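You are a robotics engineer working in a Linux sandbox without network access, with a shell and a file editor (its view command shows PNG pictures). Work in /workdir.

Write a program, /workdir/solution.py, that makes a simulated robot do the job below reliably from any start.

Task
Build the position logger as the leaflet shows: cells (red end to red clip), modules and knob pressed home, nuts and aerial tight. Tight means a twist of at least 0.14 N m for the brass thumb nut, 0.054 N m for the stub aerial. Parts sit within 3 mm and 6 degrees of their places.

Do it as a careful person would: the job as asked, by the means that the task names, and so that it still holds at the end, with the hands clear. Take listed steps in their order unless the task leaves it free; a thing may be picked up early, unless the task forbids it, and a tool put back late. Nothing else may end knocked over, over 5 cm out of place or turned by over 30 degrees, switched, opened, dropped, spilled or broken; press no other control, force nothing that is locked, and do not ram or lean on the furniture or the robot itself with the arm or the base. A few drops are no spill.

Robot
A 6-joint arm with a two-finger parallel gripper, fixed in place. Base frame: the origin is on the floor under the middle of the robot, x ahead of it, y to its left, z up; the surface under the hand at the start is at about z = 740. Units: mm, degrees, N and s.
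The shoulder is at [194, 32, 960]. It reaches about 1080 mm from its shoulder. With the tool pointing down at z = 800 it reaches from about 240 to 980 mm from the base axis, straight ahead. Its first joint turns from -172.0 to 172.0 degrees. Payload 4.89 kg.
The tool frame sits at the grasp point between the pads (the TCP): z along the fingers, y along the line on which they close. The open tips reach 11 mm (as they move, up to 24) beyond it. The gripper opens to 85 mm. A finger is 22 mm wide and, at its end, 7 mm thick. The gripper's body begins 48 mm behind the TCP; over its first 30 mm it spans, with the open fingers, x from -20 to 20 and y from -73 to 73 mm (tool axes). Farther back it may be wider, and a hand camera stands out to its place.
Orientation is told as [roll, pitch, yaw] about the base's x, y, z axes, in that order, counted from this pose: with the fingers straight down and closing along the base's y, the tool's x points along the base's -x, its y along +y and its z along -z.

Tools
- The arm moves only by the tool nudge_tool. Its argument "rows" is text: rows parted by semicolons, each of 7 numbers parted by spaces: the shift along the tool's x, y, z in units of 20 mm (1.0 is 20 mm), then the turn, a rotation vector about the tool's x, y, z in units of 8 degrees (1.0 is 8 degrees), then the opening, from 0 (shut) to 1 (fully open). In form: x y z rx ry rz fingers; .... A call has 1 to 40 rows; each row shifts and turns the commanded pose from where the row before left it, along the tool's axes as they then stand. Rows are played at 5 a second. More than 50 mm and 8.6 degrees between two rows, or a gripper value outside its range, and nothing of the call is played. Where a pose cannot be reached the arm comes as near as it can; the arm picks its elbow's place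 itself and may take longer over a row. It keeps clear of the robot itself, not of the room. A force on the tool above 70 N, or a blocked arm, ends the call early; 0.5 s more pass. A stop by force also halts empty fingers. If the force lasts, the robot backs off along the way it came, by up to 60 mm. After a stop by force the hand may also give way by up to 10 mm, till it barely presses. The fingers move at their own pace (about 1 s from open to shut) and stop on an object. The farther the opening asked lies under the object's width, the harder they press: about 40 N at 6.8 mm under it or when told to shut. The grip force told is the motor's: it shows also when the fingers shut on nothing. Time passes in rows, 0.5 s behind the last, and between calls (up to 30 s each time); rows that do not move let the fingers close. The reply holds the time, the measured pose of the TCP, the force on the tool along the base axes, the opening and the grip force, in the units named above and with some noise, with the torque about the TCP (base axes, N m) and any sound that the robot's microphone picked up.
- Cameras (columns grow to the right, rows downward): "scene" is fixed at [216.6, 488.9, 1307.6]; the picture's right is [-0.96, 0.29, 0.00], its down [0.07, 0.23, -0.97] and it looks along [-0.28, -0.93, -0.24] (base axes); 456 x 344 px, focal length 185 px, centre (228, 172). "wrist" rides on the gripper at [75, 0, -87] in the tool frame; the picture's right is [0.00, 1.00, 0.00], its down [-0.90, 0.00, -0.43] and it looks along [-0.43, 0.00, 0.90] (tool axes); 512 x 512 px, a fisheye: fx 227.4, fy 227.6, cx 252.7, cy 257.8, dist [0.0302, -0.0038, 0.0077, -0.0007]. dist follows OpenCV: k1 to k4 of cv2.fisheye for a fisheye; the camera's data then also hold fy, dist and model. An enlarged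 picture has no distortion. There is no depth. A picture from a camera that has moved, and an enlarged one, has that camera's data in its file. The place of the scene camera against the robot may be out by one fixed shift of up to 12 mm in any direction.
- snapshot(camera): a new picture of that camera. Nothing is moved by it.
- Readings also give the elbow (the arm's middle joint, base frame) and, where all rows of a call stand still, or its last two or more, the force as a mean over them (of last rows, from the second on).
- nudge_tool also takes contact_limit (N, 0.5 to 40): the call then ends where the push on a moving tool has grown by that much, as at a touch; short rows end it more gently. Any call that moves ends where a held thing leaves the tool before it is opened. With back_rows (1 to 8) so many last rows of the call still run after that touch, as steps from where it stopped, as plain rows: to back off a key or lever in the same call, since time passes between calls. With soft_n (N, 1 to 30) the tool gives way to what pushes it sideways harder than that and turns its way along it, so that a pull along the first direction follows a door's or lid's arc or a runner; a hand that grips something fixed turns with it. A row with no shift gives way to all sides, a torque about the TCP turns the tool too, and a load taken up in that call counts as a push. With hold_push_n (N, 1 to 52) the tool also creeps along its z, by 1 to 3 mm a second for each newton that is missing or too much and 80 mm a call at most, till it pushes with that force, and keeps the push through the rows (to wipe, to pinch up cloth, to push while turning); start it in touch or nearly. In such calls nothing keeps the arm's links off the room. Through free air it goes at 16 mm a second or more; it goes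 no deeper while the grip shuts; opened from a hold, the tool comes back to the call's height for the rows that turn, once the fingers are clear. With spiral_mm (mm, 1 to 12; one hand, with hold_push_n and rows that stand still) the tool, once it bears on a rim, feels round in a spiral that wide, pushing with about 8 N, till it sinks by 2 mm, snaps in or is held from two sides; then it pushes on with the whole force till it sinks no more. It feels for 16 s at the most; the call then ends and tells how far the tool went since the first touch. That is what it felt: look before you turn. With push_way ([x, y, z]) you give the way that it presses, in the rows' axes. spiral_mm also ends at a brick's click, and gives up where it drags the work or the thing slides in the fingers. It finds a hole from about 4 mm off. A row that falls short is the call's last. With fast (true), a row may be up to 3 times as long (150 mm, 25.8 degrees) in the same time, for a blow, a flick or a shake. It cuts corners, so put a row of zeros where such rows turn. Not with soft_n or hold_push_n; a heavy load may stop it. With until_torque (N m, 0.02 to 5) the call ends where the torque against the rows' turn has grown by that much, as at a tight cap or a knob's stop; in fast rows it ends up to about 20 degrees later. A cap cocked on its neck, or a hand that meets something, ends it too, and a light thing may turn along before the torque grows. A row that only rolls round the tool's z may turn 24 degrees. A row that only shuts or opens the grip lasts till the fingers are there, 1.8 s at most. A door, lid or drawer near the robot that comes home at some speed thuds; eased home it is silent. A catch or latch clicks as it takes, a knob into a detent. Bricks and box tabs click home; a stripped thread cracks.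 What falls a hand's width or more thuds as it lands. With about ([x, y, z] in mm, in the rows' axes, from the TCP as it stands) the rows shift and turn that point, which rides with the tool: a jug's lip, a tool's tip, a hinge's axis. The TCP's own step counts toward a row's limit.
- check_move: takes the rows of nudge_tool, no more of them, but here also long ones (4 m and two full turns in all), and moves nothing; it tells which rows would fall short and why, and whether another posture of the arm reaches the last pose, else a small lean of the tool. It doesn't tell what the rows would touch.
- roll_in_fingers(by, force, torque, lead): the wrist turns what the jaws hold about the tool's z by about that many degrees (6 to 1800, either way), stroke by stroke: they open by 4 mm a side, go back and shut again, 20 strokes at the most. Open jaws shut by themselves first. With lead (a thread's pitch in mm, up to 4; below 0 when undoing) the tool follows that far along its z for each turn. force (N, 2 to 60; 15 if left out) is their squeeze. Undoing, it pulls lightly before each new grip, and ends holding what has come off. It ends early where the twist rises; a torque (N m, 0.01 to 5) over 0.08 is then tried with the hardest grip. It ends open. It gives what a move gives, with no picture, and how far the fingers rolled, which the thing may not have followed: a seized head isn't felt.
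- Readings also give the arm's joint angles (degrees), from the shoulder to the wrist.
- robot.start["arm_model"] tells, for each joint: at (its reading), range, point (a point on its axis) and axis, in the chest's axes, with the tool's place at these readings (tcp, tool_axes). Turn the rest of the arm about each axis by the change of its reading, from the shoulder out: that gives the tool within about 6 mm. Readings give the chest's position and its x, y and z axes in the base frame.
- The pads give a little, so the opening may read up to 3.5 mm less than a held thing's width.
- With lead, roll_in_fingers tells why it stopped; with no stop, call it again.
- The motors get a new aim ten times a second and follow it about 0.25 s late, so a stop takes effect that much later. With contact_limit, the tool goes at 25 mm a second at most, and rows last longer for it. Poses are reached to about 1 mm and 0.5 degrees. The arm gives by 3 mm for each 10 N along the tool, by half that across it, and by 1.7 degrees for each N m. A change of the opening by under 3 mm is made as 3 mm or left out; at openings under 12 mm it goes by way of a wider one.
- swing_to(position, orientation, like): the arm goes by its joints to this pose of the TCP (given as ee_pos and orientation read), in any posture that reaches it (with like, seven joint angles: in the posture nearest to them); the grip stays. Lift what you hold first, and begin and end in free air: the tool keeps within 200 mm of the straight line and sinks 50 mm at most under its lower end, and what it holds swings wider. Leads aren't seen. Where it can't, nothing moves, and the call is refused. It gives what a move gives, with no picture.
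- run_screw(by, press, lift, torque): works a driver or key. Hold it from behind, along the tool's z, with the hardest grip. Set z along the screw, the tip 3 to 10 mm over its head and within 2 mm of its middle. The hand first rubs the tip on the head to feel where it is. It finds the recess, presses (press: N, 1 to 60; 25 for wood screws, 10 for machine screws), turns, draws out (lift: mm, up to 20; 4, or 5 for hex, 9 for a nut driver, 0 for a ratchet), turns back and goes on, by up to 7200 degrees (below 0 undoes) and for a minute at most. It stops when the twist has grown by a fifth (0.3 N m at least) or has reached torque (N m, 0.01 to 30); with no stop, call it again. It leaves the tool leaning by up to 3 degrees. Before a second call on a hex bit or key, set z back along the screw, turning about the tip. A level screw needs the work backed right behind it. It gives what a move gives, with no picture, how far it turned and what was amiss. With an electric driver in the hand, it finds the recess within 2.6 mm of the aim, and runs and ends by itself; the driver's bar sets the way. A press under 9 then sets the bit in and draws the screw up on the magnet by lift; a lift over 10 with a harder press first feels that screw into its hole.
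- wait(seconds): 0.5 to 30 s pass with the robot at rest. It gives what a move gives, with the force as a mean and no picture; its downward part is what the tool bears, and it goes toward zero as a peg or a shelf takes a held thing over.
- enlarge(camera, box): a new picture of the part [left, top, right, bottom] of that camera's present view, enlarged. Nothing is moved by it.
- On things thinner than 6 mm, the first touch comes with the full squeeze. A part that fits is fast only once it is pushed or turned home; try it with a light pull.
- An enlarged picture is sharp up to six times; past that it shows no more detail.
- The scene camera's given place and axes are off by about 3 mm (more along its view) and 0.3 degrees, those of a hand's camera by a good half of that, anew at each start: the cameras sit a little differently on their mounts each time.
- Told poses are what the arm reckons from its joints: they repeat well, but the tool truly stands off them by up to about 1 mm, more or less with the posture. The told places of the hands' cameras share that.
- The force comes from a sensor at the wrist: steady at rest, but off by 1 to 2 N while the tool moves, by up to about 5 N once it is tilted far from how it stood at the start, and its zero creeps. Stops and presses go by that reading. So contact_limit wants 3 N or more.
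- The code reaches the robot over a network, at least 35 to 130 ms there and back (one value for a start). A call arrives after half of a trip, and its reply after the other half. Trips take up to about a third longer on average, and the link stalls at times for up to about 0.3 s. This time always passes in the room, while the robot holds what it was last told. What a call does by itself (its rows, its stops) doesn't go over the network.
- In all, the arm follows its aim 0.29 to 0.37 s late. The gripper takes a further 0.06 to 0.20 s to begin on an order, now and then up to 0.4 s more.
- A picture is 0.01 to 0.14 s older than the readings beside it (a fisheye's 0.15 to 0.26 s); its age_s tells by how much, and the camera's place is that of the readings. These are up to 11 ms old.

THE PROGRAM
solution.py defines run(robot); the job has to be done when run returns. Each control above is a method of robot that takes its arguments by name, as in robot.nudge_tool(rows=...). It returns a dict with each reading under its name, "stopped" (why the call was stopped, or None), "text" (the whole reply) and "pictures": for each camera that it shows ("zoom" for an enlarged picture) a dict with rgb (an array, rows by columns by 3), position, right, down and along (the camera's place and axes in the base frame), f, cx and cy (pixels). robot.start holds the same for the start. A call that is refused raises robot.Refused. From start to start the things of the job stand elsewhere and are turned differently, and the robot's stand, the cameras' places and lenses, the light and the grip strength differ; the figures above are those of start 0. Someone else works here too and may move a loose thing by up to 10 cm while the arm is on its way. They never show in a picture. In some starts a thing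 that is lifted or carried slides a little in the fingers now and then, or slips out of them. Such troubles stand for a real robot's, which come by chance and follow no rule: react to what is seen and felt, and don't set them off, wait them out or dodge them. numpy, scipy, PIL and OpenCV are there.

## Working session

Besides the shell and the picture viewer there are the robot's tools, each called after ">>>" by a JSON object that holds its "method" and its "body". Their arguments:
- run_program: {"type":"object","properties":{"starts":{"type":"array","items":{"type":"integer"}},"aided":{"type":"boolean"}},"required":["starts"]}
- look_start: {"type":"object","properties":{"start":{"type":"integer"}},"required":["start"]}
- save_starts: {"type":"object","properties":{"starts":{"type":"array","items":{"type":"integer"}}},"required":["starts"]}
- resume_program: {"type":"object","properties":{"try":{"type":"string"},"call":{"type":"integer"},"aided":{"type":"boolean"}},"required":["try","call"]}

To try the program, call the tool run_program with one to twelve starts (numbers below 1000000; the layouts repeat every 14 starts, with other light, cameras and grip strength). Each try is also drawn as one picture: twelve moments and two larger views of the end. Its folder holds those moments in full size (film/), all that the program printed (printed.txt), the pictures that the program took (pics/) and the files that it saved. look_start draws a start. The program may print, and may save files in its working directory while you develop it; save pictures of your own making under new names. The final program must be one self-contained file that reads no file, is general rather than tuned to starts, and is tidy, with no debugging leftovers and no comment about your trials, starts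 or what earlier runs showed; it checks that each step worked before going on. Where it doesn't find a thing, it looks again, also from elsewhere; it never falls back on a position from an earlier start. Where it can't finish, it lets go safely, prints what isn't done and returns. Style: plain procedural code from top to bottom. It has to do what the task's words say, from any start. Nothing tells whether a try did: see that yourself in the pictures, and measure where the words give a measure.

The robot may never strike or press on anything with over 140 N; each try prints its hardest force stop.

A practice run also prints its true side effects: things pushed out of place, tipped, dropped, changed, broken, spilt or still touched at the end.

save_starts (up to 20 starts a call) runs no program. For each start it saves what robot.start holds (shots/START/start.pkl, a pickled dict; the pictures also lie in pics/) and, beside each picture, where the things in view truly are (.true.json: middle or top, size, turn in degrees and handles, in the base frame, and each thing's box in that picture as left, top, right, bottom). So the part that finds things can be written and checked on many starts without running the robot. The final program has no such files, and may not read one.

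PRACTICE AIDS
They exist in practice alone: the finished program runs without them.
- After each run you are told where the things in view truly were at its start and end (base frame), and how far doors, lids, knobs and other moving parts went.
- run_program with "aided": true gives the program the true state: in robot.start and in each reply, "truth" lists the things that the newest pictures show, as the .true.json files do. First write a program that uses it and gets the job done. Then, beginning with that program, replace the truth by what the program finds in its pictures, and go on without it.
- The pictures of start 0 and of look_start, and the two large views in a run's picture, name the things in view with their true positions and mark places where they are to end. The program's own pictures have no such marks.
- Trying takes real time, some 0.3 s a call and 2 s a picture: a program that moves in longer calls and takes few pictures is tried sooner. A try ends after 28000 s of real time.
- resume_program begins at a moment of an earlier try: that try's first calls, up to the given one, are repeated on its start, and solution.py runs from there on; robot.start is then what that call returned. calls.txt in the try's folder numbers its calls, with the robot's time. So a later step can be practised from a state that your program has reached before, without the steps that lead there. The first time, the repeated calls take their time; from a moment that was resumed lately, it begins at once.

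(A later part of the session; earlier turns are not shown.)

```bash
cd /workdir && cat src/b_world.py src/c_camera.py src/g_survey.py
```

```text
# ---------------------------------------------------------------- the heights of things on the table
GRID_U, GRID_V = np.meshgrid(np.arange(-460, 521), np.arange(-400, 401))


def rectangle(u, v, width, depth):
    return (abs(GRID_U - u) <= width / 2) & (abs(GRID_V - v) <= depth / 2)


def cells_of(points):
    """Row and column in the height maps of points given in the board frame."""
    return np.clip(points[..., 1] + 400.5, 0, 800).astype(int), np.clip(points[..., 0] + 460.5, 0, 980).astype(int)


def kit_heights():
    heights = np.full(GRID_U.shape, TABLE, np.float32)
    for *outline, top in [(*TRAY_OUTLINE, TRAY)] + HOLDERS + FITTINGS:
        heights[rectangle(*outline)] = top
    return heights


def grown(image, radius):
    disc = cv2.getStructuringElement(cv2.MORPH_ELLIPSE, (2 * radius + 1,) * 2)
    return cv2.dilate(image.astype(np.float32), disc).astype(image.dtype)


def with_parts(heights, parts):
    heights = heights.copy()
    for part in parts:
        model = S.models[part.kind]
        points = on_board(np.r_[model.points, model.edges] @ part.axes.T + part.origin)
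        np.maximum.at(heights, cells_of(points), points[:, 2])
    return heights


def update_heights(without=None):
    """Sets the maps: what parts may rest on, and what the fingers and the rest of the hand must clear."""
    ground = with_parts(S.kit, S.fitted)
    S.support = -grown(-ground, 5), grown(ground, 8)
    S.heights = np.maximum(with_parts(ground, [part for part in S.loose if part is not without]), S.clutter)
    S.near_heights, S.wide_heights = grown(S.heights, 2), grown(S.heights, 10)


def height_over(heights, points):
    local = on_board(points)
    return local[..., 2] - heights[cells_of(local)]
# ---------------------------------------------------------------- pictures
def calibrated(picture, mount=None):
    """The picture with its camera's place and axes put right by the mount error."""
    mount = S.mount if mount is None else mount
    told = np.array([picture["right"], picture["down"], picture["along"]])
    axes = Rotation.from_rotvec(mount[3:], degrees=True).as_matrix() @ told
    return dict(picture, axes=axes, eye=picture["position"] - S.camera_shift + mount[:3] @ told)


def project(view, points):
    local = (points - view["eye"]) @ view["axes"].T
    flat, depth = local[..., :2], local[..., 2:]
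    if "dist" in view:
        radius = np.linalg.norm(flat, axis=-1, keepdims=True) + 1e-9
        theta = np.arctan2(radius, depth)
        flat = flat / radius * theta * np.polyval([*view["dist"][::-1], 1], theta**2)
    else:
        flat = flat / np.maximum(depth, 1)
    return flat * view["f"] + [view["cx"], view["cy"]]


def sample(image, pixels):
    flat = np.ascontiguousarray(pixels, np.float32).reshape(-1, pixels.shape[-2], 2)
    values = cv2.remap(image, flat, None, cv2.INTER_LINEAR)
    return values.reshape(pixels.shape[:-1] + image.shape[2:])


def inside(pixels, margin=2):
    return ((pixels > margin) & (pixels < 511 - margin)).all(-1)


def chroma(rgb):
    logs = np.log(rgb.astype(np.float32) + 20)
    return np.stack([logs[..., 0] - logs[..., 1], logs[..., 2] - logs[..., 1]], -1)


# ---------------------------------------------------------------- finding the board
def board_template(step, yaw):
    """Chroma of the board from above, with a mask, on a grid along the base's axes."""
    paint = dict(green=(5, 105, 55), yellow=(200, 155, 15), white=(200, 200, 195), purple=(105, 30, 140),
                 teal=(5, 130, 120), black=(20, 20, 20), blue=(10, 70, 165), red=(185, 30, 20))
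    x = np.arange(-135, 135.1, step)
    u, v, _ = np.moveaxis(np.stack(np.broadcast_arrays(x, x[:, None], 0), -1) @ rot(Z, yaw), -1, 0)
    image = np.full(u.shape + (3,), 150, np.float32)
    image[(abs(u) < 105) & (abs(v) < 70)] = paint["green"]
    image[(abs(abs(u) - 42) < 34) & (abs(v - 47) < 7)] = paint["black"]
    for pu, pv, width, depth, colour in PADS.values():
        image[(abs(u - pu) < width / 2 + 1.5) & (abs(v - pv) < depth / 2 + 1.5)] = paint[colour]
        image[(abs(u - pu) < width / 3) & (abs(v - pv) < 5)] = paint["black"]
    return chroma(image)


def match_board(view, middle, span, step, yaws):
    """Best match of the board within span of middle: score, x, y, yaw."""
    offsets = np.arange(-span - 135, span + 135.1, step)
    grid = np.stack(np.broadcast_arrays(middle[0] + offsets, middle[1] + offsets[:, None], BOARD), -1)
    image = chroma(sample(view["rgb"], project(view, grid)))
    image[..., 0] = np.where(image[..., 1] - image[..., 0] < 1.1, image[..., 0], image[..., 0] / 2)
    found = []
    for yaw in yaws:
        scores = cv2.matchTemplate(image, board_template(step, yaw), cv2.TM_CCOEFF_NORMED)
        _, score, _, (column, row) = cv2.minMaxLoc(np.nan_to_num(scores, posinf=0))
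        found.append((score, middle[0] - span + column * step, middle[1] - span + row * step, yaw))
    return max(found)


def pad_outlines():
    """Points on the white frames round the sockets and the directions across the frames."""
    points, across = [], []
    for name, (u, v, width, depth, _) in PADS.items():
        half = np.array([width + 2.8, depth + 2.8, 0]) / 2
        for normal in (X, Y, -X, -Y) if name != "receiver" else ():
            for s in np.linspace(-0.8, 0.8, 7):
                points.append([u, v, BOARD] + (normal + s * np.cross(Z, normal)) * half)
                across.append(normal)
    return np.array(points), np.array(across)


def fit_board(pictures, with_mount):
    """Fits the board's place, and the camera's mount with it, to the white frames.

    Returns the share of the frames' points that agree with the fit."""
    points, across = pad_outlines()
    guess = np.r_[S.board, S.mount]
    free = np.arange(10) if with_mount else np.array([0, 1, 3])
    spread = np.array([1e3, 1e3, 5, 1e3, 3, 3, 3, 0.5, 0.5, 0.5])

    def pixels(values, picture, local):
        return project(calibrated(picture, values[4:]), local @ rot(Z, values[3]).T + values[:3])

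    for span in (4.0, 2.0, 1.0):
        steps = np.linspace(-span, span, 41)
        seen = []
        for picture in pictures:
            white = cv2.GaussianBlur(picture["rgb"].min(-1).astype(np.float32), (0, 0), 0.7)
            lines = pixels(guess, picture, points[:, None] + steps[:, None] * across[:, None])
            profile = sample(white, lines)
            peak = np.clip(profile.argmax(1), 1, 39)
            rows = np.arange(len(points))
            good = inside(lines).all(1) & (profile[rows, peak] > profile.min(1) + 12) & (abs(peak - 20) < 19)
            along = pixels(guess, picture, points + np.cross(Z, across)) - lines[:, 20]
            seen.append((picture, good, lines[rows, peak][good], unit(along[good, ::-1] * [1, -1])))

        def misfit(x):
            values = guess.copy()
            values[free] = x
            errors = [((pixels(values, p, points[good]) - at) * normal).sum(1) for p, good, at, normal in seen]
            return np.concatenate(errors + [((values - np.r_[guess[:2], 0, guess[3], np.zeros(6)]) / spread)[free]])

        result = least_squares(misfit, guess[free], loss="cauchy", f_scale=span / 2)
        guess[free] = result.x
    share = (abs(result.fun) < 0.8).sum() / len(points) / len(pictures)
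    if share > 0.3:
        set_board(*guess[:4])
        S.mount = guess[4:]
    return share




# ---------------------------------------------------------------- finding the board and the loose parts
PICTURE_LEVEL = np.where(rectangle(*TRAY_OUTLINE), TRAY, TABLE) + 3


def locate_board():
    """Finds the board, looking round if need be, and calibrates the hand's camera on it."""
    picture = S.lens
    for turn in (0, 80, 160, -80, -160):
        if turn:
            joints = posture(S.point, S.axes)[0]
            axes = axes_at(np.r_[joints[0], 0, 90, 90, 90, turn])
            follow([(S.point, axes_at(joints + (posture(S.point, axes)[0] - joints) * s)) for s in np.linspace(0, 1, 41)[1:]], still=4)
            picture = act("snapshot", camera="wrist")["pictures"]["wrist"]
        score, x, y, yaw = match_board(calibrated(picture), SHOULDER, 1100, 6, range(0, 360, 15))
        note("board", score, x, y, yaw)  #D
        if score < 0.25 or not 250 < np.hypot(x - SHOULDER[0], y) < 1000:
            continue
        set_board(x, y, 0, heading(np.array([x, y]) - SHOULDER[:2]) - 90)
        view = calibrated(look(world(0, -30, TRAY), 380, S.board[3] + 90, 15, 330))
        score, x, y, yaw = match_board(view, (x, y), 120, 3, range(0, 360, 6))
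        note("board", score, x, y, yaw)  #D
        if score < 0.5:
            continue
        set_board(x, y, 0, yaw)
        pictures = [look(world(u, v, BOARD), 270, yaw + 90 + side, lean, 135, 10) for u, v, side, lean in
                    ((0, -15, 0, 0), (0, -15, -80, 25), (-90, -15, 0, 12), (0, -15, 0, 35), (0, -90, 0, 12), (90, -15, 0, 12),
                     (0, -15, 80, 25), (0, -15, 150, 10))]
        view = calibrated(pictures[0])
        _, x, y, yaw = match_board(view, (x, y), 15, 1.5, yaw + np.arange(-6, 6.1))
        set_board(x, y, 0, yaw)
        share = fit_board(pictures, True)
        note("board", share, S.board, S.mount)  #D
        if share > 0.3:
            tray = sample(view["rgb"], project(view, world(*np.mgrid[-20:130:3, -130:-90:3], TRAY)))
            grey = np.median(tray.reshape(-1, 3), 0)
            S.white_balance = grey.mean() / grey
            return
    raise Trouble("the board was not found")


def flattened(view):
    """The view laid onto the height maps' grid: its chromas and brightness, and where it is valid."""
    pixels = project(view, world(GRID_U, GRID_V, PICTURE_LEVEL))
    rgb = cv2.GaussianBlur(sample(balanced(view["rgb"]), pixels), (0, 0), 0.7)
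    valid = clear_of_fingers(view, pixels) & (GRID_V > TABLE_FRONT + 5)
    return np.dstack([chroma(rgb), np.log(rgb.max(-1) + 20)]), valid


def foreground(looks, valid):
    """Where something other than the table, the tray and its holders shows."""
    tray = rectangle(*TRAY_OUTLINE)
    hue, light = looks[..., :2], looks[..., 2]
    coloured, dark = np.ones_like(valid), light < 4.5
    for area, usual, spread in ((tray, (0, 0), 0.19), (~tray, TABLE_HUE, 0.22)):
        alike = valid & area & (np.linalg.norm(hue - usual, axis=-1) < 0.25) & (light > 4.7)
        usual = np.median(hue[alike], 0) if alike.sum() > 500 else usual
        coloured &= (np.linalg.norm(hue - usual, axis=-1) > spread) | ~grown(area, 6)
    black = dark & (np.linalg.norm(hue, axis=-1) < 0.45)
    bright = (light - cv2.medianBlur((light * 40).astype(np.uint8), 31) / 40 > 0.17) & ~grown(~valid, 8)
    found = (coloured | black | bright) & valid & ~S.board_area & ~(dark & grown((S.kit > TRAY) & tray, 5))
    rim = grown(tray, 9) & grown(~tray, 13)
    return np.where(rim, grown(~grown(~(grown(found, 1)), 4), 3), found)


def outline_in(view, part):
    """The cells of the grid that a part hides in this view."""
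    eye, corners = on_board(view["eye"]), on_board(S.models[part.kind].corners @ part.axes.T + part.origin)
    shadows = [eye + (corners - eye) * (eye[2] - level) / (eye[2] - corners[:, 2:]) for level in (TABLE, TRAY + 3)]
    hull = cv2.convexHull(np.column_stack(cells_of(np.concatenate(shadows))[::-1]).astype(np.int32))
    return grown(cv2.fillConvexPoly(np.zeros(GRID_U.shape, np.uint8), hull, 1), 5) > 0


def spots_in(tile):
    """The patches of a tile's foreground, each with how unfit it is to aim at and its middle."""
    solid = cv2.morphologyEx(tile.found.astype(np.uint8), cv2.MORPH_CLOSE, np.ones((3, 3)))
    solid = cv2.morphologyEx(solid, cv2.MORPH_OPEN, np.ones((3, 3)))
    count, labels, stats, middles = cv2.connectedComponentsWithStats(solid)
    cut = np.unique(labels[tile.rim])
    spots = []
    for i in range(1, count):
        if 40 < stats[i, cv2.CC_STAT_AREA] < 4000:
            u, v = middles[i] - [460, 400]
            foot = world(u, v, PICTURE_LEVEL[cells_of(np.array([u, v]))])
            sight = unit(tile.view["eye"] - foot)
            ray = foot + np.arange(60)[:, None] * sight
            unfit = angle(sight, Z) + 50 * (i in cut) + 1500 / stats[i, cv2.CC_STAT_AREA]
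            spots.append((unfit, ray[(height_over(S.support[0], ray) > 7).argmax()]))
    return spots


def take_tile(u, v):
    view = calibrated(look(world(u, v, TRAY), 290, S.board[3] + 90, 12, 137, 25))
    looks, valid = flattened(view)
    return types.SimpleNamespace(view=view, looks=looks, valid=valid, found=foreground(looks, valid), rim=grown(~valid, 2))


def board_tile():
    """A tile whose foreground is what has come onto the board since the last part was fitted."""
    tile, square = take_tile(0, -10), np.ones((3, 3))
    before = tile.looks if S.board_looks is None else S.board_looks
    change = np.maximum(tile.looks - cv2.dilate(before, square), cv2.erode(before, square) - tile.looks).max(-1)
    tile.found = (change > 0.2) & tile.valid & grown(S.board_area, 15)
    return tile


def clutter_heights(tiles):
    """Slopes that rise over the big things beside the tray, and over what was not seen behind it."""
    seen = np.any([tile.valid for tile in tiles], 0)
    big = np.any([grown(~grown(~tile.found, 14), 18) & tile.found for tile in tiles], 0) & ~rectangle(*TRAY_OUTLINE)
    unknown = ~seen & ((GRID_V > LEAFLET_FOOT) | (GRID_U > 340) & (GRID_V > 0))
    strays = np.any([tile.found for tile in tiles], 0)
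    count, labels = cv2.connectedComponents((strays | unknown).astype(np.uint8))
    area = np.isin(labels, np.unique(labels[unknown | big])) & (labels > 0)
    depth = cv2.distanceTransform(area.astype(np.uint8), cv2.DIST_L2, 5)
    return np.where(area, np.minimum(TABLE + 15 + 1.2 * depth, np.where(GRID_U > 340, 800, 1020)), 0).astype(np.float32)


def handle_of(cover):
    return placed("handle", cover.axes, cover.origin + cover.axes @ [*HANDLE, 0])


def measure_cover(handle):
    """The cover's pose, given its handle's: wide views tell which way round it lies, and how it is turned."""
    views = close_views(handle.middle, 150, 290)
    planar = np.eye(6)[[0, 1, 2, 5]]
    level = rot(Z, heading(handle.axes[:, 0])) if handle.axes[2, 2] > 0.998 else handle.axes
    twins = [refine("cover", views, turn, handle.middle - turn @ [*HANDLE, 0], planar) for turn in (level, level @ rot(Z, 180))]
    cover = max(twins, key=lambda pose: pose.edge)
    note("cover twins", [(round(t.score), round(t.edge, 2)) for t in twins], (handle.middle - cover.middle) @ cover.axes, keep=(views, cover))  #D
    origin = handle.middle - cover.axes @ (S.models["handle"].middle + [*HANDLE, 0])
    return placed("cover", cover.axes, origin) if cover.edge > 0.18 else None


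def identify(middle, kinds, thorough):
    """Looks closely at a place; returns the part of one of these kinds that lies there, if any."""
    views = close_views(middle, 44 if len(kinds) > 1 or kinds[0] in ("cell", "aerial", "cover") else 40)
    poses = [measure("handle" if kind == "cover" else kind, views, middle, thorough) for kind in kinds]
    pose = max(poses, key=lambda pose: pose.score)
    note("identify", on_board(middle), describe(pose), keep=(views, pose))  #D
    if not convincing(pose):
        return None
    if pose.kind == "handle":
        return measure_cover(pose)
    return pose


def is_new(part):
    return part and all(np.linalg.norm(part.middle - other.middle) > 7 for other in S.loose + S.fitted)


def missing_kinds():
    have = [part.kind for part in S.loose + S.fitted]
    return [kind for kind in dict.fromkeys(S.kinds) if have.count(kind) < S.kinds.count(kind)]


def survey():
    """Looks over the board, the tray and the table round it until every part is known.

    A second pass looks from other places, and at what lies on the loose cover as well."""
    for second, (columns, rows) in enumerate(((range(-220, 341, 140), (-200, -65, 70)), (range(-330, 421, 125), (110, -10, -130, -230)))):
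        board = board_tile()
        tiles = [take_tile(u, v) for i, v in enumerate(rows) for u in columns[::(-1)**i]]
        S.loose = [part for part in S.loose if any((tile.found & outline_in(tile.view, part)).sum() > 40 for tile in tiles + [board])]
        explained, tried = S.loose + S.fitted, []
        while True:
            for part in explained:
                shape = handle_of(part) if second and part.kind == "cover" else part
                for tile in tiles + [board] * any(part is other for other in S.loose):
                    tile.found &= ~outline_in(tile.view, shape)
            spots = [(unfit, middle) for tile in tiles + [board] for unfit, middle in spots_in(tile)
                     if all(np.linalg.norm(middle - other) > 12 for other in tried)]
            if not spots or not missing_kinds() or len(tried) > 40:
                break
            tried.append(min(spots, key=lambda spot: spot[0])[1])
            part = identify(tried[-1], missing_kinds(), False)
            explained = [part] if is_new(part) else []
            S.loose += explained
        S.clutter = clutter_heights(tiles)
        update_heights()
        note("survey", len(tried), missing_kinds(), keep=(tiles,))  #D
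        if not missing_kinds():
            return


def aim_at(part):
    return handle_of(part).middle + 6 * Z if part.kind == "cover" else part.middle


def find(kind, seat):
    """A loose part of this kind, freshly measured: one at the seat or the one last moved, else an upright one near the board."""
    for _ in range(5):
        if not any(part.kind == kind for part in S.loose):
            survey()
        known = [part for part in S.loose if part.kind == kind]
        if not known:
            break
        old = min(known, key=lambda part: (np.linalg.norm(part.middle - world(*seat)) > 60, part is not S.last_moved,
                                           part.axes[2, 2] < 0.9, np.linalg.norm(part.middle - S.board_origin)))
        part = identify(aim_at(old), [kind], True)
        if part and np.linalg.norm(part.middle - old.middle) > 12:
            part = identify(aim_at(part), [kind], True)
        S.loose = [other for other in S.loose if other is not old]
        if is_new(part):
            S.loose.append(part)
            update_heights()
            return part
        survey()
    raise Trouble(f"no {kind} was found")
```

```bash
cd /workdir && cat src/d_models.py src/e_fit.py src/z_dev.py; cat build.py ed.py lg.sh; ls runs; ls
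```

```text
# ---------------------------------------------------------------- what the parts look like
# Each paint's plain colour, then how it shows in shade, in glare and lit by the blue table.
PAINTS = {
    "teal": ((4, 135, 125), (3, 80, 75), (110, 185, 175), (0, 80, 115)),
    "blue": ((0, 78, 175), (0, 35, 95), (70, 130, 215), (0, 50, 140)),
    "red": ((190, 28, 7), (95, 15, 5), (250, 120, 110), (85, 5, 25)),
    "yellow": ((208, 162, 5), (130, 100, 4), (245, 210, 90), (100, 110, 10)),
    "lemon": ((225, 194, 29), (120, 105, 15), (255, 240, 100), (140, 150, 30)),
    "purple": ((106, 27, 153), (55, 10, 85), (165, 110, 205), (45, 15, 130)),
    "white": ((225, 214, 203), (160, 148, 137), (255, 250, 245), (240, 225, 205)),
    "shaded": ((153, 145, 133), (80, 76, 66), (245, 232, 218), (90, 105, 120)),
    "tan": ((206, 162, 125), (106, 81, 55), (245, 200, 165), (130, 120, 110)),
    "black": ((20, 16, 10), (2, 1, 2), (75, 70, 62), (3, 28, 50)),
    "hole": ((40, 32, 18), (0, 0, 0), (106, 96, 78), (60, 20, 0)),
    "rim": ((135, 126, 78), (59, 57, 29), (217, 201, 137), (70, 90, 80)),
    "metal": ((160, 152, 142), (75, 73, 68), (250, 245, 245), (70, 110, 150)),
    "brass": ((163, 121, 12), (90, 68, 4), (254, 204, 79), (55, 70, 8)),
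    "clear": ((120, 135, 138), (150, 150, 150), (60, 65, 68), (70, 120, 90)),
    "glare": ((254, 210, 110), (250, 190, 50), (255, 240, 220), (255, 225, 180)),
}


def box(x, y, z0, z1, width, depth, top, side=None, bottom=None, turn=0):
    corners = np.array([[1, -1], [1, 1], [-1, 1], [-1, -1]]) * [width / 2, depth / 2]
    return corners @ rot(Z, turn)[:2, :2].T + [x, y], z0, z1, top, side or top, bottom or side or top


def rod(x, y, z0, z1, diameter, top, side=None, bottom=None, facets=20):
    corners = rot(Z, np.arange(facets) * 360 / facets)[:, :2, 0] * diameter / 2 * 1.006
    return corners + [x, y], z0, z1, top, side or top, bottom or side or top


def module(name, plug, label, *fittings):
    _, _, width, depth, colour = PADS[name]
    solids = [box(0, 0, 10.3, 12, width, depth, colour, "rim", colour), box(0, 0, 0, 10.3, plug, 5.8, "black"),
              box(0, -3.3, 0.8, 8.8, 3.5, 0.9, "black"), *fittings]
    return solids + [box(0, 2.2 - depth / 2, 12, 12.02, label, 2.6, colour + " white")] * (label > 0)


def bore(length, diameter):
    return [rod(0, 0, length, length + 0.02, diameter, "hole"), rod(0, 0, -0.02, 0, diameter, "hole")]


SOLIDS = {
    "radio": module("radio", 15.3, 11.4, box(-1, 2, 12, 14.5, 16.1, 13.1, "metal"), rod(10, 6, 12, 13.5, 2.3, "brass")),
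    "receiver": module("receiver", 17.8, 0, box(0, 0, 12, 16, 22, 22, "tan"), box(0, 0, 16, 16.02, 18, 18, "white")),
    "compass": module("compass", 12.8, 14.3, box(0, 2.5, 12, 12.7, 4.2, 4.2, "black"), box(6, 7, 12, 12.8, 1.6, 2.8, "black")),
    "controller": module("controller", 25.5, 24.7, box(-20.6, 0, 12, 14.7, 6.4, 7.3, "metal"),
                         box(2, 2, 12, 12.7, 6.8, 6.8, "black", turn=45),
                         box(-9, 3, 12, 13.4, 3.2, 4.2, "metal black"), box(14, 3, 12, 13.4, 3.2, 4.2, "metal black")),
    "encoder": module("encoder", 20.3, 17.9, box(0, 0, 12, 18.4, 12, 12, "metal"), rod(0, 0, 18.4, 22.2, 7, "metal"),
                      rod(0, 0, 22.2, 39, 6, "metal")),
    "screen": module("screen", 22.9, 14.7, box(0, 2, 12, 13.6, 34, 23, "black black metal", "black"),
                     box(0, -8.5, 13.6, 13.62, 15, 2, "brass")),
    "charger": module("charger", 15.3, 16.4, box(0, 9.7, 12, 14.6, 7.2, 6, "metal"), box(0, 0, 12, 13.3, 5, 4, "black")),
    "cell": [rod(0, 0, 0, 56.8, 18.2, "lemon", "lemon", "metal"), rod(0, 0, 56.8, 64.4, 18.3, "red")],
    "pillar": [rod(0, 0, 0, 24, 10.5, "white", "shaded", "white"), *bore(24, 5.5)],
    "nut": [rod(0, 0, 5, 14, 19.1, "brass glare", "brass", "brass glare", facets=24), rod(0, 0, 0, 5, 10.3, "brass glare"), *bore(14, 4.6)],
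    "knob": [rod(0, 0, 0, 16, 17.2, "black"), rod(0, 0, 16, 16.02, 13.8, "metal white")],
    "aerial": [rod(0, 0, 0, 12, 13.5, "brass glare", "brass"), rod(0, 0, 12, 27, 12.5, "black"), rod(0, 0, 27, 57, 9, "black")],
    "handle": [box(0, 0, 14.5, 23.5, 59.5, 13.5, "black"), box(-24, 0, 3, 14.5, 9.5, 9.5, "black"), box(24, 0, 3, 14.5, 9.5, 9.5, "black")],
    "cover": [box(0, 0, 0, 3, 210, 140, "clear"), box(*HANDLE, 14.5, 23.5, 59.5, 13.5, "black"),
              rod(*AERIAL_POST, 3, 3.02, 11, "clear"), rod(*PADS["encoder"][:2], 3, 3.02, 9, "clear"),
              *(rod(u, v, 3, 3.02, 6, "clear") for u, v in STUDS)],
}


def directions(count):
    """Unit vectors spread evenly over the sphere."""
    z = np.linspace(1, -1, count)
    turn = np.arange(count) * np.pi * (3 - np.sqrt(5))
    return np.stack([np.sqrt(1 - z * z) * np.cos(turn), np.sqrt(1 - z * z) * np.sin(turn), z], 1)


def build_model(solids):
    """Sample points on the faces and edges of a set of prisms."""
    rng = np.random.default_rng(0)
    faces, edges, hulls = [], [], []
    for corners, z0, z1, top, side, bottom in solids:
        low, high = (np.c_[corners, np.full(len(corners), z)] for z in (z0, z1))
        sides = np.roll(low, -1, 0) - low
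        outward = unit(np.cross(sides, Z))
        hulls.append((np.r_[outward, [Z, -Z]], np.r_[(outward * low).sum(1), z1, -z0]))
        patches = [(ring.mean(0), ring[i] - ring.mean(0), sides[i], 0.5, normal, paint)
                   for ring, normal, paint in ((high, Z, top), (low, -Z, bottom)) for i in range(len(low))]
        lines = []
        for i in range(len(low)):
            if z1 - z0 > 0.5:
                patches.append((low[i], sides[i], (z1 - z0) * Z, 1, outward[i], side))
                lines += [(high[i], sides[i], outward[i], Z, False), (low[i], sides[i], outward[i], -Z, False),
                          (low[i], (z1 - z0) * Z, outward[i], outward[i - 1], len(low) == 20)]
            else:
                lines.append((high[i], sides[i], Z, Z, False) if z0 > 0 else (low[i], sides[i], -Z, -Z, False))
        for start, a, b, share, normal, paint in patches:
            area = np.linalg.norm(np.cross(a, b)) * share
            count = int(area / (1.5 if paint != "clear" else 12) + rng.random())
            s, t = (np.arange(count) + rng.random()) / max(count, 1), (np.arange(count) * 0.618034 + rng.random()) % 1
            s, t = (s, t) if share == 1 else (np.sqrt(s), np.sqrt(s) * t)
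            faces += [(start + i * a + j * b, normal, paint) for i, j in zip(s, t)]
        for start, line, first, second, smooth in lines:
            count = int(np.linalg.norm(line) / 0.7 + rng.random())
            edges += [(start + (i + 0.5) / count * line, unit(line), first, second, smooth) for i in range(count)]
    corners = np.concatenate([np.c_[s[0], np.full(len(s[0]), z)] for s in solids for z in s[1:3]])
    model = types.SimpleNamespace(hulls=hulls, corners=corners, middle=Z * corners[:, 2].max() / 2, round=len(solids[0][0]) > 4)
    model.radius = np.linalg.norm(corners - model.middle, axis=1).max()
    model.points, model.normals, paints = map(np.array, zip(*faces))
    model.paints, model.paint = np.unique(paints, return_inverse=True)
    model.edges, model.tangents, model.first, model.second, model.smooth = map(np.array, zip(*edges))
    model.sights = directions(300)
    model.faces_seen, model.edges_seen = map(np.array, zip(*(visible(model, d) for d in model.sights)))
    return model


def visible(model, sight):
    """How much of each face sample, and which edge samples, show from the direction sight."""
    first, second = model.first @ sight > 0, model.second @ sight > 0
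    weights = np.r_[np.maximum(model.normals @ sight, 0), np.where(model.smooth, first ^ second, first | second)]
    front = np.flatnonzero(weights)
    starts = np.r_[model.points + 0.005 * model.normals, model.edges + 0.05 * (model.first + model.second)][front]
    for normals, levels in model.hulls:
        rate = normals @ sight + 1e-9
        reach = (levels - starts @ normals.T) / rate
        weights[front[np.maximum(reach[:, rate < 0].max(1), 0) < reach[:, rate > 0].min(1)]] = 0
    weights = weights.astype(np.float32)
    return weights[:len(model.points)], weights[len(model.points):] * np.linalg.norm(np.cross(model.tangents, sight), axis=1)


def colour_bins(rgb):
    """Index of each colour in a table over two chromas and the brightness."""
    light = np.log(rgb.max(-1).astype(np.float32) + 20)
    cells = np.concatenate([chroma(rgb) * 12 + 28, (light[..., None] - 3) * 7], -1)
    return np.ravel_multi_index(np.moveaxis(cells.astype(int), -1, 0), (56, 56, 20), mode="clip")


def colour_table(rgb, blur):
    counts = np.bincount(colour_bins(rgb).ravel(), minlength=56 * 56 * 20).reshape(56, 56, 20)
    return ndimage.gaussian_filter((counts / counts.sum()).astype(np.float32), blur).ravel()


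def paint_table(palette):
    """How likely each colour is on a paint: blends of its plain colour with one of the others."""
    rng = np.random.default_rng(0)
    plain, others = np.array(palette[0]), rng.choice(palette[1:], 20000)
    rgb = (plain + (others - plain) * rng.random((20000, 1))**1.5) * rng.uniform(0.82, 1.18, (20000, 1))
    return colour_table(np.minimum(rgb, 255), 0.9)


# ---------------------------------------------------------------- measuring a part's pose
TABLE_HUE = (-0.45, 0.3)


def balanced(rgb):
    """Colours as they would be with a neutral tray of brightness 150."""
    rgb = rgb * S.white_balance
    return np.minimum(rgb * (150 / max(np.median(rgb.max(-1)), 100)), 255).astype(np.float32)


def clear_of_fingers(view, pixels):
    x, y = np.moveaxis((pixels - [view["cx"], view["cy"]]) / view["f"], -1, 0)
    return inside(pixels) & ((y < 0.135) | (abs(x) < 0.23) & (y < 0.42))


def evidence(view, model, middle, span, masked=True):
    """A patch of the view round middle: how well each spot suits each paint, and its edges."""
    if "colours" not in view:
        view["colours"] = balanced(view["rgb"])
    along = unit(middle - view["eye"])
    right = unit(np.cross(view["axes"][1], along))
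    axes = np.array([right, np.cross(along, right), along])
    distance = np.linalg.norm(middle - view["eye"])
    step = max(0.25, distance / view["f"] * 0.8)
    offsets = np.arange(-int(span / step), int(span / step) + 1) * step
    pixels = project(view, middle + offsets[:, None] * axes[0] + offsets[:, None, None] * axes[1])
    valid = clear_of_fingers(view, pixels) if masked else inside(pixels)
    valid[[0, -1]] = valid[:, [0, -1]] = False
    rgb = sample(view["colours"], pixels)

    whole = view["colours"][::4, ::4]
    far = np.linalg.norm(np.moveaxis(np.mgrid[:512:4, :512:4][::-1], 0, -1) - project(view, middle), axis=-1)
    around = whole[far > min((model.radius + 2) * view["f"] / distance, 230)]
    hues = chroma(around)
    bare = (around.max(-1) > 95) & (np.minimum(np.linalg.norm(hues, axis=-1), np.linalg.norm(hues - TABLE_HUE, axis=-1)) < 0.3)
    background, ground = (colour_table(np.concatenate([c, c, c * 0.75, c * 0.5]), 0.7) + 3e-6
                          for c in (around, np.r_[around[bare], [[150, 150, 150]]]))
    bins = colour_bins(rgb)
    likelihoods = [np.mean([S.paints[p] for p in mix.split()], 0) for mix in model.paints]
    ratios = [np.maximum(like / background, np.minimum(like / ground, 3)) for like in likelihoods]
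    layers = [np.clip(np.log(ratio + 0.1), -2, 2.5).astype(np.float32)[bins] for ratio in ratios]

    logs = cv2.GaussianBlur(np.log(rgb + 30), (0, 0), 0.8)
    gx, gy = (cv2.Sobel(logs, cv2.CV_32F, *order) / 8 for order in ((1, 0), (0, 1)))
    cos, sin = (gx * gx - gy * gy).sum(-1), (2 * gx * gy).sum(-1)
    power = np.hypot(cos, sin) + 1e-9
    strength = power / (cv2.dilate(power, np.ones((5, 5))) + 0.002)
    layers += [cos / power * strength, sin / power * strength]
    solid = cv2.erode(valid.astype(np.uint8), np.ones((5, 5)))
    return types.SimpleNamespace(eye=view["eye"], axes=axes, f=distance / step, step=step, size=len(offsets),
                                 layers=np.array(layers) * solid, cover=valid.mean())


def blurred(patch, blur):
    """The patch's layers as one flat array, softened over blur mm."""
    layers = np.array([cv2.GaussianBlur(layer, (0, 0), blur / patch.step) for layer in patch.layers])
    layers[-2:] *= np.hypot(1, blur / patch.step)
    layers[-2:] /= np.maximum(np.hypot(*layers[-2:]), 1)
    return layers.ravel()


def scorer(model, patches, blur, thin, near=None):
    """A function that scores many poses of the model's middle against the patches.

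    It uses one in thin of the samples. With near, they show as they do in that pose."""
    maps = [blurred(patch, blur) for patch in patches]
    exact = [near and visible(model, unit(patch.eye - near[1]) @ near[0]) for patch in patches]

    def score(axes, middles, parts=False):
        total = np.zeros((4, len(axes)))
        for patch, flat, seen in zip(patches, maps, exact):
            if seen:
                faces, edges = (np.flatnonzero(weights)[::thin] for weights in seen)
                face_weights, edge_weights = seen[0][faces], seen[1][edges]
            else:
                faces = edges = slice(None, None, thin)
                sight = (np.einsum("hi,hij->hj", patch.eye - middles, axes) @ model.sights.T).argmax(1)
                face_weights, edge_weights = model.faces_seen[:, faces][sight], model.edges_seen[:, edges][sight]
            turn = (patch.axes @ axes).astype(np.float32).transpose(1, 0, 2)
            shift = ((middles - patch.eye) @ patch.axes.T).astype(np.float32).T[..., None]

            def spots(points):
                x, y, z = turn @ (points - model.middle).T.astype(np.float32) + shift
                column, row = (np.clip(a / z * np.float32(patch.f) + patch.size / 2, 0, patch.size - 1).astype(np.int32) for a in (x, y))
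                return row * patch.size + column

            area = patch.size**2
            total[0] += (flat[spots(model.points[faces]) + model.paint[faces] * area] * face_weights).sum(1)
            tx, ty = turn[:2] @ model.tangents[edges].T.astype(np.float32)
            at = spots(model.edges[edges]) + len(model.paints) * area
            match = (flat[at] * (ty * ty - tx * tx) - flat[at + area] * 2 * tx * ty) / (tx * tx + ty * ty + 1e-6)
            total[1] += (match * edge_weights).sum(1)
            total[2] += face_weights.sum(-1)
            total[3] += edge_weights.sum(-1)
        return total if parts else (total[0] + 4 * (total[1] - 0.25 * total[3])) * thin / len(patches)

    return score


def climb(model, score, axes, middles, spread, rounds, children, freedom=np.eye(6)):
    """Improves many poses at once by trying small random changes along the rows of freedom."""
    rng = np.random.default_rng(len(axes))
    best = score(axes, middles)
    for size in np.geomspace(spread, spread / 3, rounds):
        steps = rng.normal(size=(len(axes), children, len(freedom))) * size @ freedom
        turns = Rotation.from_rotvec(steps[..., 3:].reshape(-1, 3) * 1.5 / model.radius).as_matrix()
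        new_axes = turns.reshape(len(axes), children, 3, 3) @ axes[:, None]
        new_middles = middles[:, None] + steps[..., :3]
        scores = score(new_axes.reshape(-1, 3, 3), new_middles.reshape(-1, 3)).reshape(len(axes), children)
        pick = np.arange(len(axes)), scores.argmax(1)
        gain = scores[pick] > best
        axes = np.where(gain[:, None, None], new_axes[pick], axes)
        middles = np.where(gain[:, None], new_middles[pick], middles)
        best = np.maximum(best, scores[pick])
    order = np.argsort(-best)
    return axes[order], middles[order], best[order]


def distinct(model, axes, middles, count):
    """The first count poses that differ from each other."""
    kept = []
    columns = slice(2, 3) if model.round else slice(0, 3)
    for i in range(len(axes)):
        if all(abs(axes[i] - axes[j])[:, columns].max() > 0.25 or np.linalg.norm(middles[i] - middles[j]) > 4 for j in kept):
            kept.append(i)
        if len(kept) == count:
            break
    return axes[kept], middles[kept]


def polish(model, patches, axes, middle, freedom=np.eye(6)):
    """The exact pose near a rough one, by a cloud of trials that shrinks round the best."""
    rng = np.random.default_rng(1)
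    spread = np.eye(len(freedom)) * 0.6
    for blur, thin in ((0.6, 3), (0.3, 2)):
        score = scorer(model, patches, blur, thin, (axes, middle))
        for _ in range(7):
            trials = rng.normal(size=(90, len(freedom))) @ spread
            steps = trials @ freedom
            turns = Rotation.from_rotvec(steps[:, 3:] * 1.5 / model.radius).as_matrix()
            best = np.argsort(-score(turns @ axes, middle + steps[:, :3]))[:15]
            step = steps[best].mean(0)
            axes, middle = Rotation.from_rotvec(step[3:] * 1.5 / model.radius).as_matrix() @ axes, middle + step[:3]
            spread = np.linalg.cholesky(0.6 * trials[best].T @ trials[best] / 15 + 0.3 * spread.T @ spread).T
    score = scorer(model, patches, 0.3, 1, (axes, middle))
    colour, edge, area, length = score(axes[None], middle[None], True)[:, 0]
    return types.SimpleNamespace(axes=axes, middle=middle, origin=middle - axes @ model.middle, colour=colour / area,
                                 edge=edge / length, score=score(axes[None], middle[None])[0])


def frames(ups):
    """Rotations whose z axes are ups, with level y axes."""
    level = unit(np.cross(Z, ups) + 1e-6 * Y)
    return np.stack([np.cross(level, ups), level, ups], -1)


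def resting(model, score):
    """The score with a penalty for poses that sink into the ground or float above it."""
    def total(axes, middles):
        corners = (model.corners[::1 + 2 * model.round] - model.middle) @ axes.transpose(0, 2, 1) + middles[:, None]
        sunk, afloat = (height_over(heights, corners).min(1) for heights in S.support)
        return score(axes, middles) - 20 * np.maximum(-sunk - 1.5, 0) - 8 * np.clip(afloat - 1.5, 0, 5)

    return total


def face_the_dot(pose, views):
    """Turns the receiver, whose top is otherwise square, so that its solder dot is in its place."""
    disc = np.array([[1.5 + x, 1 + y, 16.1] for x in np.linspace(-1.2, 1.2, 13) for y in np.linspace(-1.2, 1.2, 13) if np.hypot(x, y) < 1.25])
    twins = pose.axes @ rot(Z, [0, 90, 180, 270])
    spots = disc @ twins.transpose(0, 2, 1) + pose.origin
    contrast = sum(sample(view["rgb"].mean(-1), project(view, spots)).std(1) for view in views)
    pose.axes = twins[contrast.argmax()]
    pose.lead = 100 * (contrast.max() / np.sort(contrast)[-2] - 1)


def measure(kind, views, middle, thorough=True):
    """The pose of a part of this kind near middle that suits the views best."""
    model = S.models[kind]
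    patches = [evidence(view, model, middle, model.radius + 14) for view in views]
    axes = frames(directions(200 if model.round else 110))
    if not model.round:
        axes = (axes[:, None] @ rot(Z, np.arange(0, 360, 15))).reshape(-1, 3, 3)

    grid = middle + np.mgrid[-10:11:2, -10:11:2, -10:11:2].reshape(3, -1).T
    weight = 0
    for patch in patches:
        like = cv2.GaussianBlur(np.maximum(patch.layers[:-2].max(0), 0), (0, 0), model.radius / 2.5 / patch.step)
        local = (grid - patch.eye) @ patch.axes.T
        weight = weight + sample(like, local[:, :2] / local[:, 2:] * patch.f + patch.size // 2)
    starts = np.array([grid[weight.argmax()], middle])
    if model.round:
        starts = np.r_[starts, starts[0] + 4 * directions(12), starts[0] + model.radius / 2 * directions(8)]
    sights = (np.einsum("vi,hij->hvj", [unit(p.eye - middle) for p in patches], axes) @ model.sights.T).argmax(-1)
    centres = model.faces_seen @ (model.points - model.middle) / model.faces_seen.sum(1, keepdims=True)
    middles = (starts[:, None] - np.einsum("hij,hj->hi", axes, centres[sights].mean(1))).reshape(-1, 3)
    axes = np.tile(axes, (len(starts), 1, 1))

    score = resting(model, scorer(model, patches, 1.5, len(model.points) // 150 | 1))
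    order = np.argsort(-score(axes, middles))[:160 if thorough else 50]
    axes, middles, _ = climb(model, score, axes[order], middles[order], 2.0, 7, 8)
    score = resting(model, scorer(model, patches, 0.8, len(model.points) // 300 | 1))
    axes, middles, _ = climb(model, score, *distinct(model, axes, middles, 16 if thorough else 6), 1.2, 8, 20)
    if model.round:
        twins, pivot = rot(X, [0, 180]), model.middle
    else:
        twins, pivot = np.r_[rot(Z, [0, 90, 180, 270]), rot(Z, [0, 90, 180, 270]) @ rot(X, 180)], 11.2 * Z
    shifts = (twins - np.eye(3)) @ (model.middle - pivot) @ axes[0].T
    axes, middles = np.r_[axes[:4], axes[0] @ twins], np.r_[middles[:4], middles[0] + shifts]
    axes, middles, _ = climb(model, score, axes, middles, 0.8, 6, 20)
    poses = [polish(model, patches, *pose) for pose in zip(*distinct(model, axes, middles, 4 if thorough else 1))]
    for pose in poses:
        pose.score += resting(model, lambda *_: 0)(pose.axes[None], pose.middle[None])[0]
    poses.sort(key=lambda pose: -pose.score)
    rivals = [p.score for p in poses if abs(p.axes - poses[0].axes)[:, 2 if model.round else 0].max() > 0.6]
    poses[0].kind, poses[0].lead = kind, poses[0].score - max(rivals, default=0)
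    if kind == "receiver" and poses[0].axes[2, 2] > 0.9:
        face_the_dot(poses[0], views)
    return poses[0]




def refine(kind, views, axes, middle, freedom=np.eye(6), masked=True):
    """The pose of a part that is known to stand within a few mm of this one."""
    model = S.models[kind]
    patches = [evidence(view, model, middle, model.radius + 12, masked) for view in views]
    score = scorer(model, patches, 1.0, len(model.points) // 400 | 1)
    found = climb(model, score, np.tile(axes, (10, 1, 1)), np.tile(middle, (10, 1)), 2.5, 8, 16, freedom)
    pose = polish(model, patches, found[0][0], found[1][0], freedom)
    pose.kind = kind
    return pose


def placed(kind, axes, origin):
    return types.SimpleNamespace(kind=kind, axes=axes, origin=origin, middle=origin + axes @ S.models[kind].middle)


def convincing(pose):
    return pose.edge > 0.36 and pose.colour > 0.1 and pose.score > 150


# ---------------------------------------------------------------- DEV ONLY
import pickle, time, os
np.set_printoptions(precision=2, suppress=True, linewidth=200)
DEV = types.SimpleNamespace(out=None, calls=0, pics=0, t0=time.time(), log=[])
RESUME, LAST_STEP = None, 99


def note(*args, keep=None):
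    if DEV.out is None:
        DEV.out = open("out.txt", "w")
    tag = ""
    if keep and len(keep) == 2:
        views, pose = keep
        m, ims = S.models[pose.kind], []
        for view in views:
            c = project(view, pose.middle); half = min((m.radius + 10) * view["f"] / np.linalg.norm(pose.middle - view["eye"]), 256); k = 150 / half
            im = cv2.warpAffine(view["rgb"][:, :, ::-1].copy(), np.array([[k, 0, 150 - k * c[0]], [0, k, 150 - k * c[1]]]), (300, 300), flags=cv2.INTER_CUBIC)
            e = visible(m, unit(view["eye"] - pose.middle) @ pose.axes)[1] > 0
            for p in ((project(view, m.edges[e] @ pose.axes.T + pose.origin) - c) * k + 150)[::2]:
                cv2.circle(im, (int(p[0] * 4), int(p[1] * 4)), 3, (255, 0, 255), -1, cv2.LINE_AA, 2)
            ims.append(im)
        DEV.pics += 1; tag = f"[o{DEV.pics:03d}]"
        cv2.imwrite(f"o{DEV.pics:03d}.jpg", np.hstack(ims))
        DEV.log.append((DEV.calls, args[0], [{k: v for k, v in view.items() if k not in ("rgb", "colours")} for view in views], vars(pose).copy(), S.held and vars(S.held).copy(), measured()))
    elif keep:
        cv2.imwrite(f"map{DEV.calls}.png", np.clip((S.heights[::-1] - 735) * 3, 0, 255).astype(np.uint8))
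    if args[0] in ("END", "TROUBLE"):
        pickle.dump(DEV.log, open("fits.pkl", "wb"))
    print(f"{DEV.calls} {S.reading['time']:.0f}s", *[f"{a:.2f}" if isinstance(a, (float, np.floating)) else a for a in args], tag, file=DEV.out, flush=True)


def describe(p):
    return f"{p.kind} {on_board(p.middle).round(1)} tilt {angle(p.axes[:, 2], Z):.0f} s{p.score:.0f} e{p.edge:.2f} c{p.colour:.2f} lead {p.lead:.0f}"


def state(tag, point):
    r = S.reading
    extra = [l[:110] for l in r["text"].split("\n") if l.startswith(("heard", "stopped", "the tool went", "fingers rolled"))]
    note("  ", tag, (measured()[0] - point) @ S.board_axes, "F", r["ft_force"], "gap", r["finger_gap"], *[l for l in extra if "changed by as much" not in l])


def logged(robot):
    class Proxy:
        start, Refused = robot.start, robot.Refused

        def __getattr__(self, name):
            def call(**kw):
                DEV.calls += 1
                r = getattr(robot, name)(**kw)
                if "ee_pos" in r and (r["stopped"] and "as much as was asked" not in r["stopped"] and "spiral_mm" not in kw or "heard" in r["text"] and "snap" not in r["text"]):
                    note("!!", name, r["stopped"], [l for l in r["text"].split("\n") if "heard" in l], on_board(np.array(r["ee_pos"])), r["ft_force"], r["finger_gap"])
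                if "ee_pos" in r and name == "nudge_tool" and len(kw) == 1 and not r["stopped"] and np.linalg.norm(S.point - r["ee_pos"]) > 4:
                    note("!! off", S.point - r["ee_pos"], r["joint angles"])
                return r
            return call
    return Proxy()


KEEP = "mount camera_shift camera_axes board board_origin board_axes white_balance loose fitted clutter lens point axes opening".split()


def checkpoint(done):
    note("STEP", done, STEPS[done][0], f"real {time.time() - DEV.t0:.0f}")
    kept = {k: getattr(S, k) for k in KEEP}
    kept["lens"] = {k: v for k, v in S.lens.items() if k != "rgb"}
    kept["clutter"] = cv2.imencode(".png", S.clutter.astype(np.uint16))[1]
    pickle.dump((kept, DEV.calls), open(f"step{done}.pkl", "wb"))
    pickle.dump(DEV.log, open("fits.pkl", "wb"))
    return done <= LAST_STEP


def resume():
    if not RESUME:
        return 0
    kept, DEV.calls = pickle.load(open(f"/workdir/runs/{RESUME[0]}/step{RESUME[1]}.pkl", "rb"))
    kept["clutter"] = cv2.imdecode(kept["clutter"], -1).astype(np.float32)
    vars(S).update(kept)
    S.last_moved = None
    update_heights()
    return RESUME[1]
import sys,glob,re
final='final' in sys.argv
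out=[]
for f in sorted(glob.glob('/workdir/src/[a-y]_*.py')):
    for l in open(f).read().split('\n')[:-1]:
        if final:
            if l.rstrip().endswith('#D'): continue
            l=l.replace('#F ','')
        out.append(l)
s='\n'.join(out)+'\n'
if not final:
    s+=open('/workdir/src/z_dev.py').read()
    for a in sys.argv[1:]: s+=a+'\n'
open('/workdir/solution.py','w').write(s)
compile(s,'s','exec'); print(len(out),'lines')
def sub(f,a,b,n=1):
    f='/workdir/src/'+f; s=open(f).read(); assert s.count(a)>=1,(f,a); assert n!=1 or s.count(a)==1,(f,a,s.count(a)); open(f,'w').write(s.replace(a,b))
def between(f,a,b,new):
    f='/workdir/src/'+f; s=open(f).read(); i=s.index(a); j=s.index(b,i) if b else len(s); open(f,'w').write(s[:i]+new+s[j:])
#!/bin/bash
# lg.sh run from to
awk -v a=$2 -v b=$3 '$1>=a && $1<=b' /workdir/runs/$1/out.txt | sed -e 's/stopped in row 4: it sank and bears again.*/SANK/' -e 's/the tool went since the first touch:/went/' -e 's/; the commanded pose is now the measured one//' -e 's/identify \[[^]]*\]/id/' -e 's/  */ /g' | grep -v '!! roll\|!! off' | cut -c1-${4:-170}
002_start1
003_start1
004_start1
005_start1
006_start1
007_start1
008_start0
009_start0
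010_start0
011_start1
011_start2
011_start3
011_start5
012_start0
012_start10
012_start11
012_start12
012_start13
012_start4
012_start6
012_start7
012_start8
012_start9
013_start0
014_start1
014_start2
015_start0
015_start1
015_start2
015_start3
015_start4
015_start5
015_start6
015_start7
016_start3
ba.py
ba2.py
ba3.py
build.py
cache.py
dev.py
ed.py
exp_data.py
k.py
lg.sh
lib0.py
lib1.py
m.py
mont.py
pics
rp.py
runs
shots
solution.py
src
st.py
start0
t1.py
t10.py
t11.py
t12.py
t13.py
t14.py
t15.py
t16.py
t17.py
t18.py
t19.py
t2.py
t20.py
t21.py
t3.py
t4.py
t5.py
t6.py
t7.py
t8.py
t9.py
v
vis.py
```

```bash
cd /workdir && cat solution.py | head -60; cat runs/016_start3/printed.txt | head -80
```

```text
def run(robot):
    print(robot.start["text"])
    r = robot.nudge_tool(rows="0 0 0 0 0 0 1; 0 0 0 0 0 0 1; 0 0 0 0 0 0 1")
    print(r["text"])
    r = robot.nudge_tool(rows="0 0 -1 0 0 0 1; 0 0 0 0 0 0 1; 0 0 0 0 0 0 1")
    print(r["ee_pos"], r["orientation"], r["stopped"])
time: 290.5
ee_pos: [186.6, -188.4, 886.3]
orientation: [21.6, -27.4, 7.7]
ft_force: [0.0, 0.3, -0.6]
ft_torque: [0.05, -0.03, 0.0]
finger_gap: 85.1
gripper_force: 0.1
joint angles: [-110.3, -20.7, 0.0, 144.4, 91.3, 78.1, -126.8]
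elbow: [118.2, 138.1, 1357.9]
out of reach, approached as far as the arm can: row 15 (row 15: the arm would meet the robot's body; short by 13.0 mm and 5.0 degrees)
joints allow a turn about the tool's z of: [300.0, -40.0]
chest position: [-0.0, 0.1, 959.9]
chest axes: [[1.0, -0.0001, 0.0], [0.0001, 1.0, 0.0], [0.0, 0.0, 1.0]]
time: 291.8
ee_pos: [186.6, -188.4, 886.2]
orientation: [21.6, -27.4, 7.7]
ft_force: [0.0, 0.2, -0.8]
mean force: [0.02, 0.38, -0.83]
ft_torque: [0.08, -0.05, -0.01]
finger_gap: 85.1
gripper_force: 0.0
joint angles: [-110.2, -20.6, 0.0, 144.4, 91.3, 78.2, -126.7]
elbow: [118.2, 138.1, 1357.9]
joints allow a turn about the tool's z of: [300.0, -40.0]
chest position: [-0.0, 0.1, 959.9]
chest axes: [[1.0, 0.0, 0.0], [0.0, 1.0, 0.0], [0.0, 0.0, 1.0]]
[186.2, -189.9, 888.1] [21.6, -27.3, 7.7] None
```

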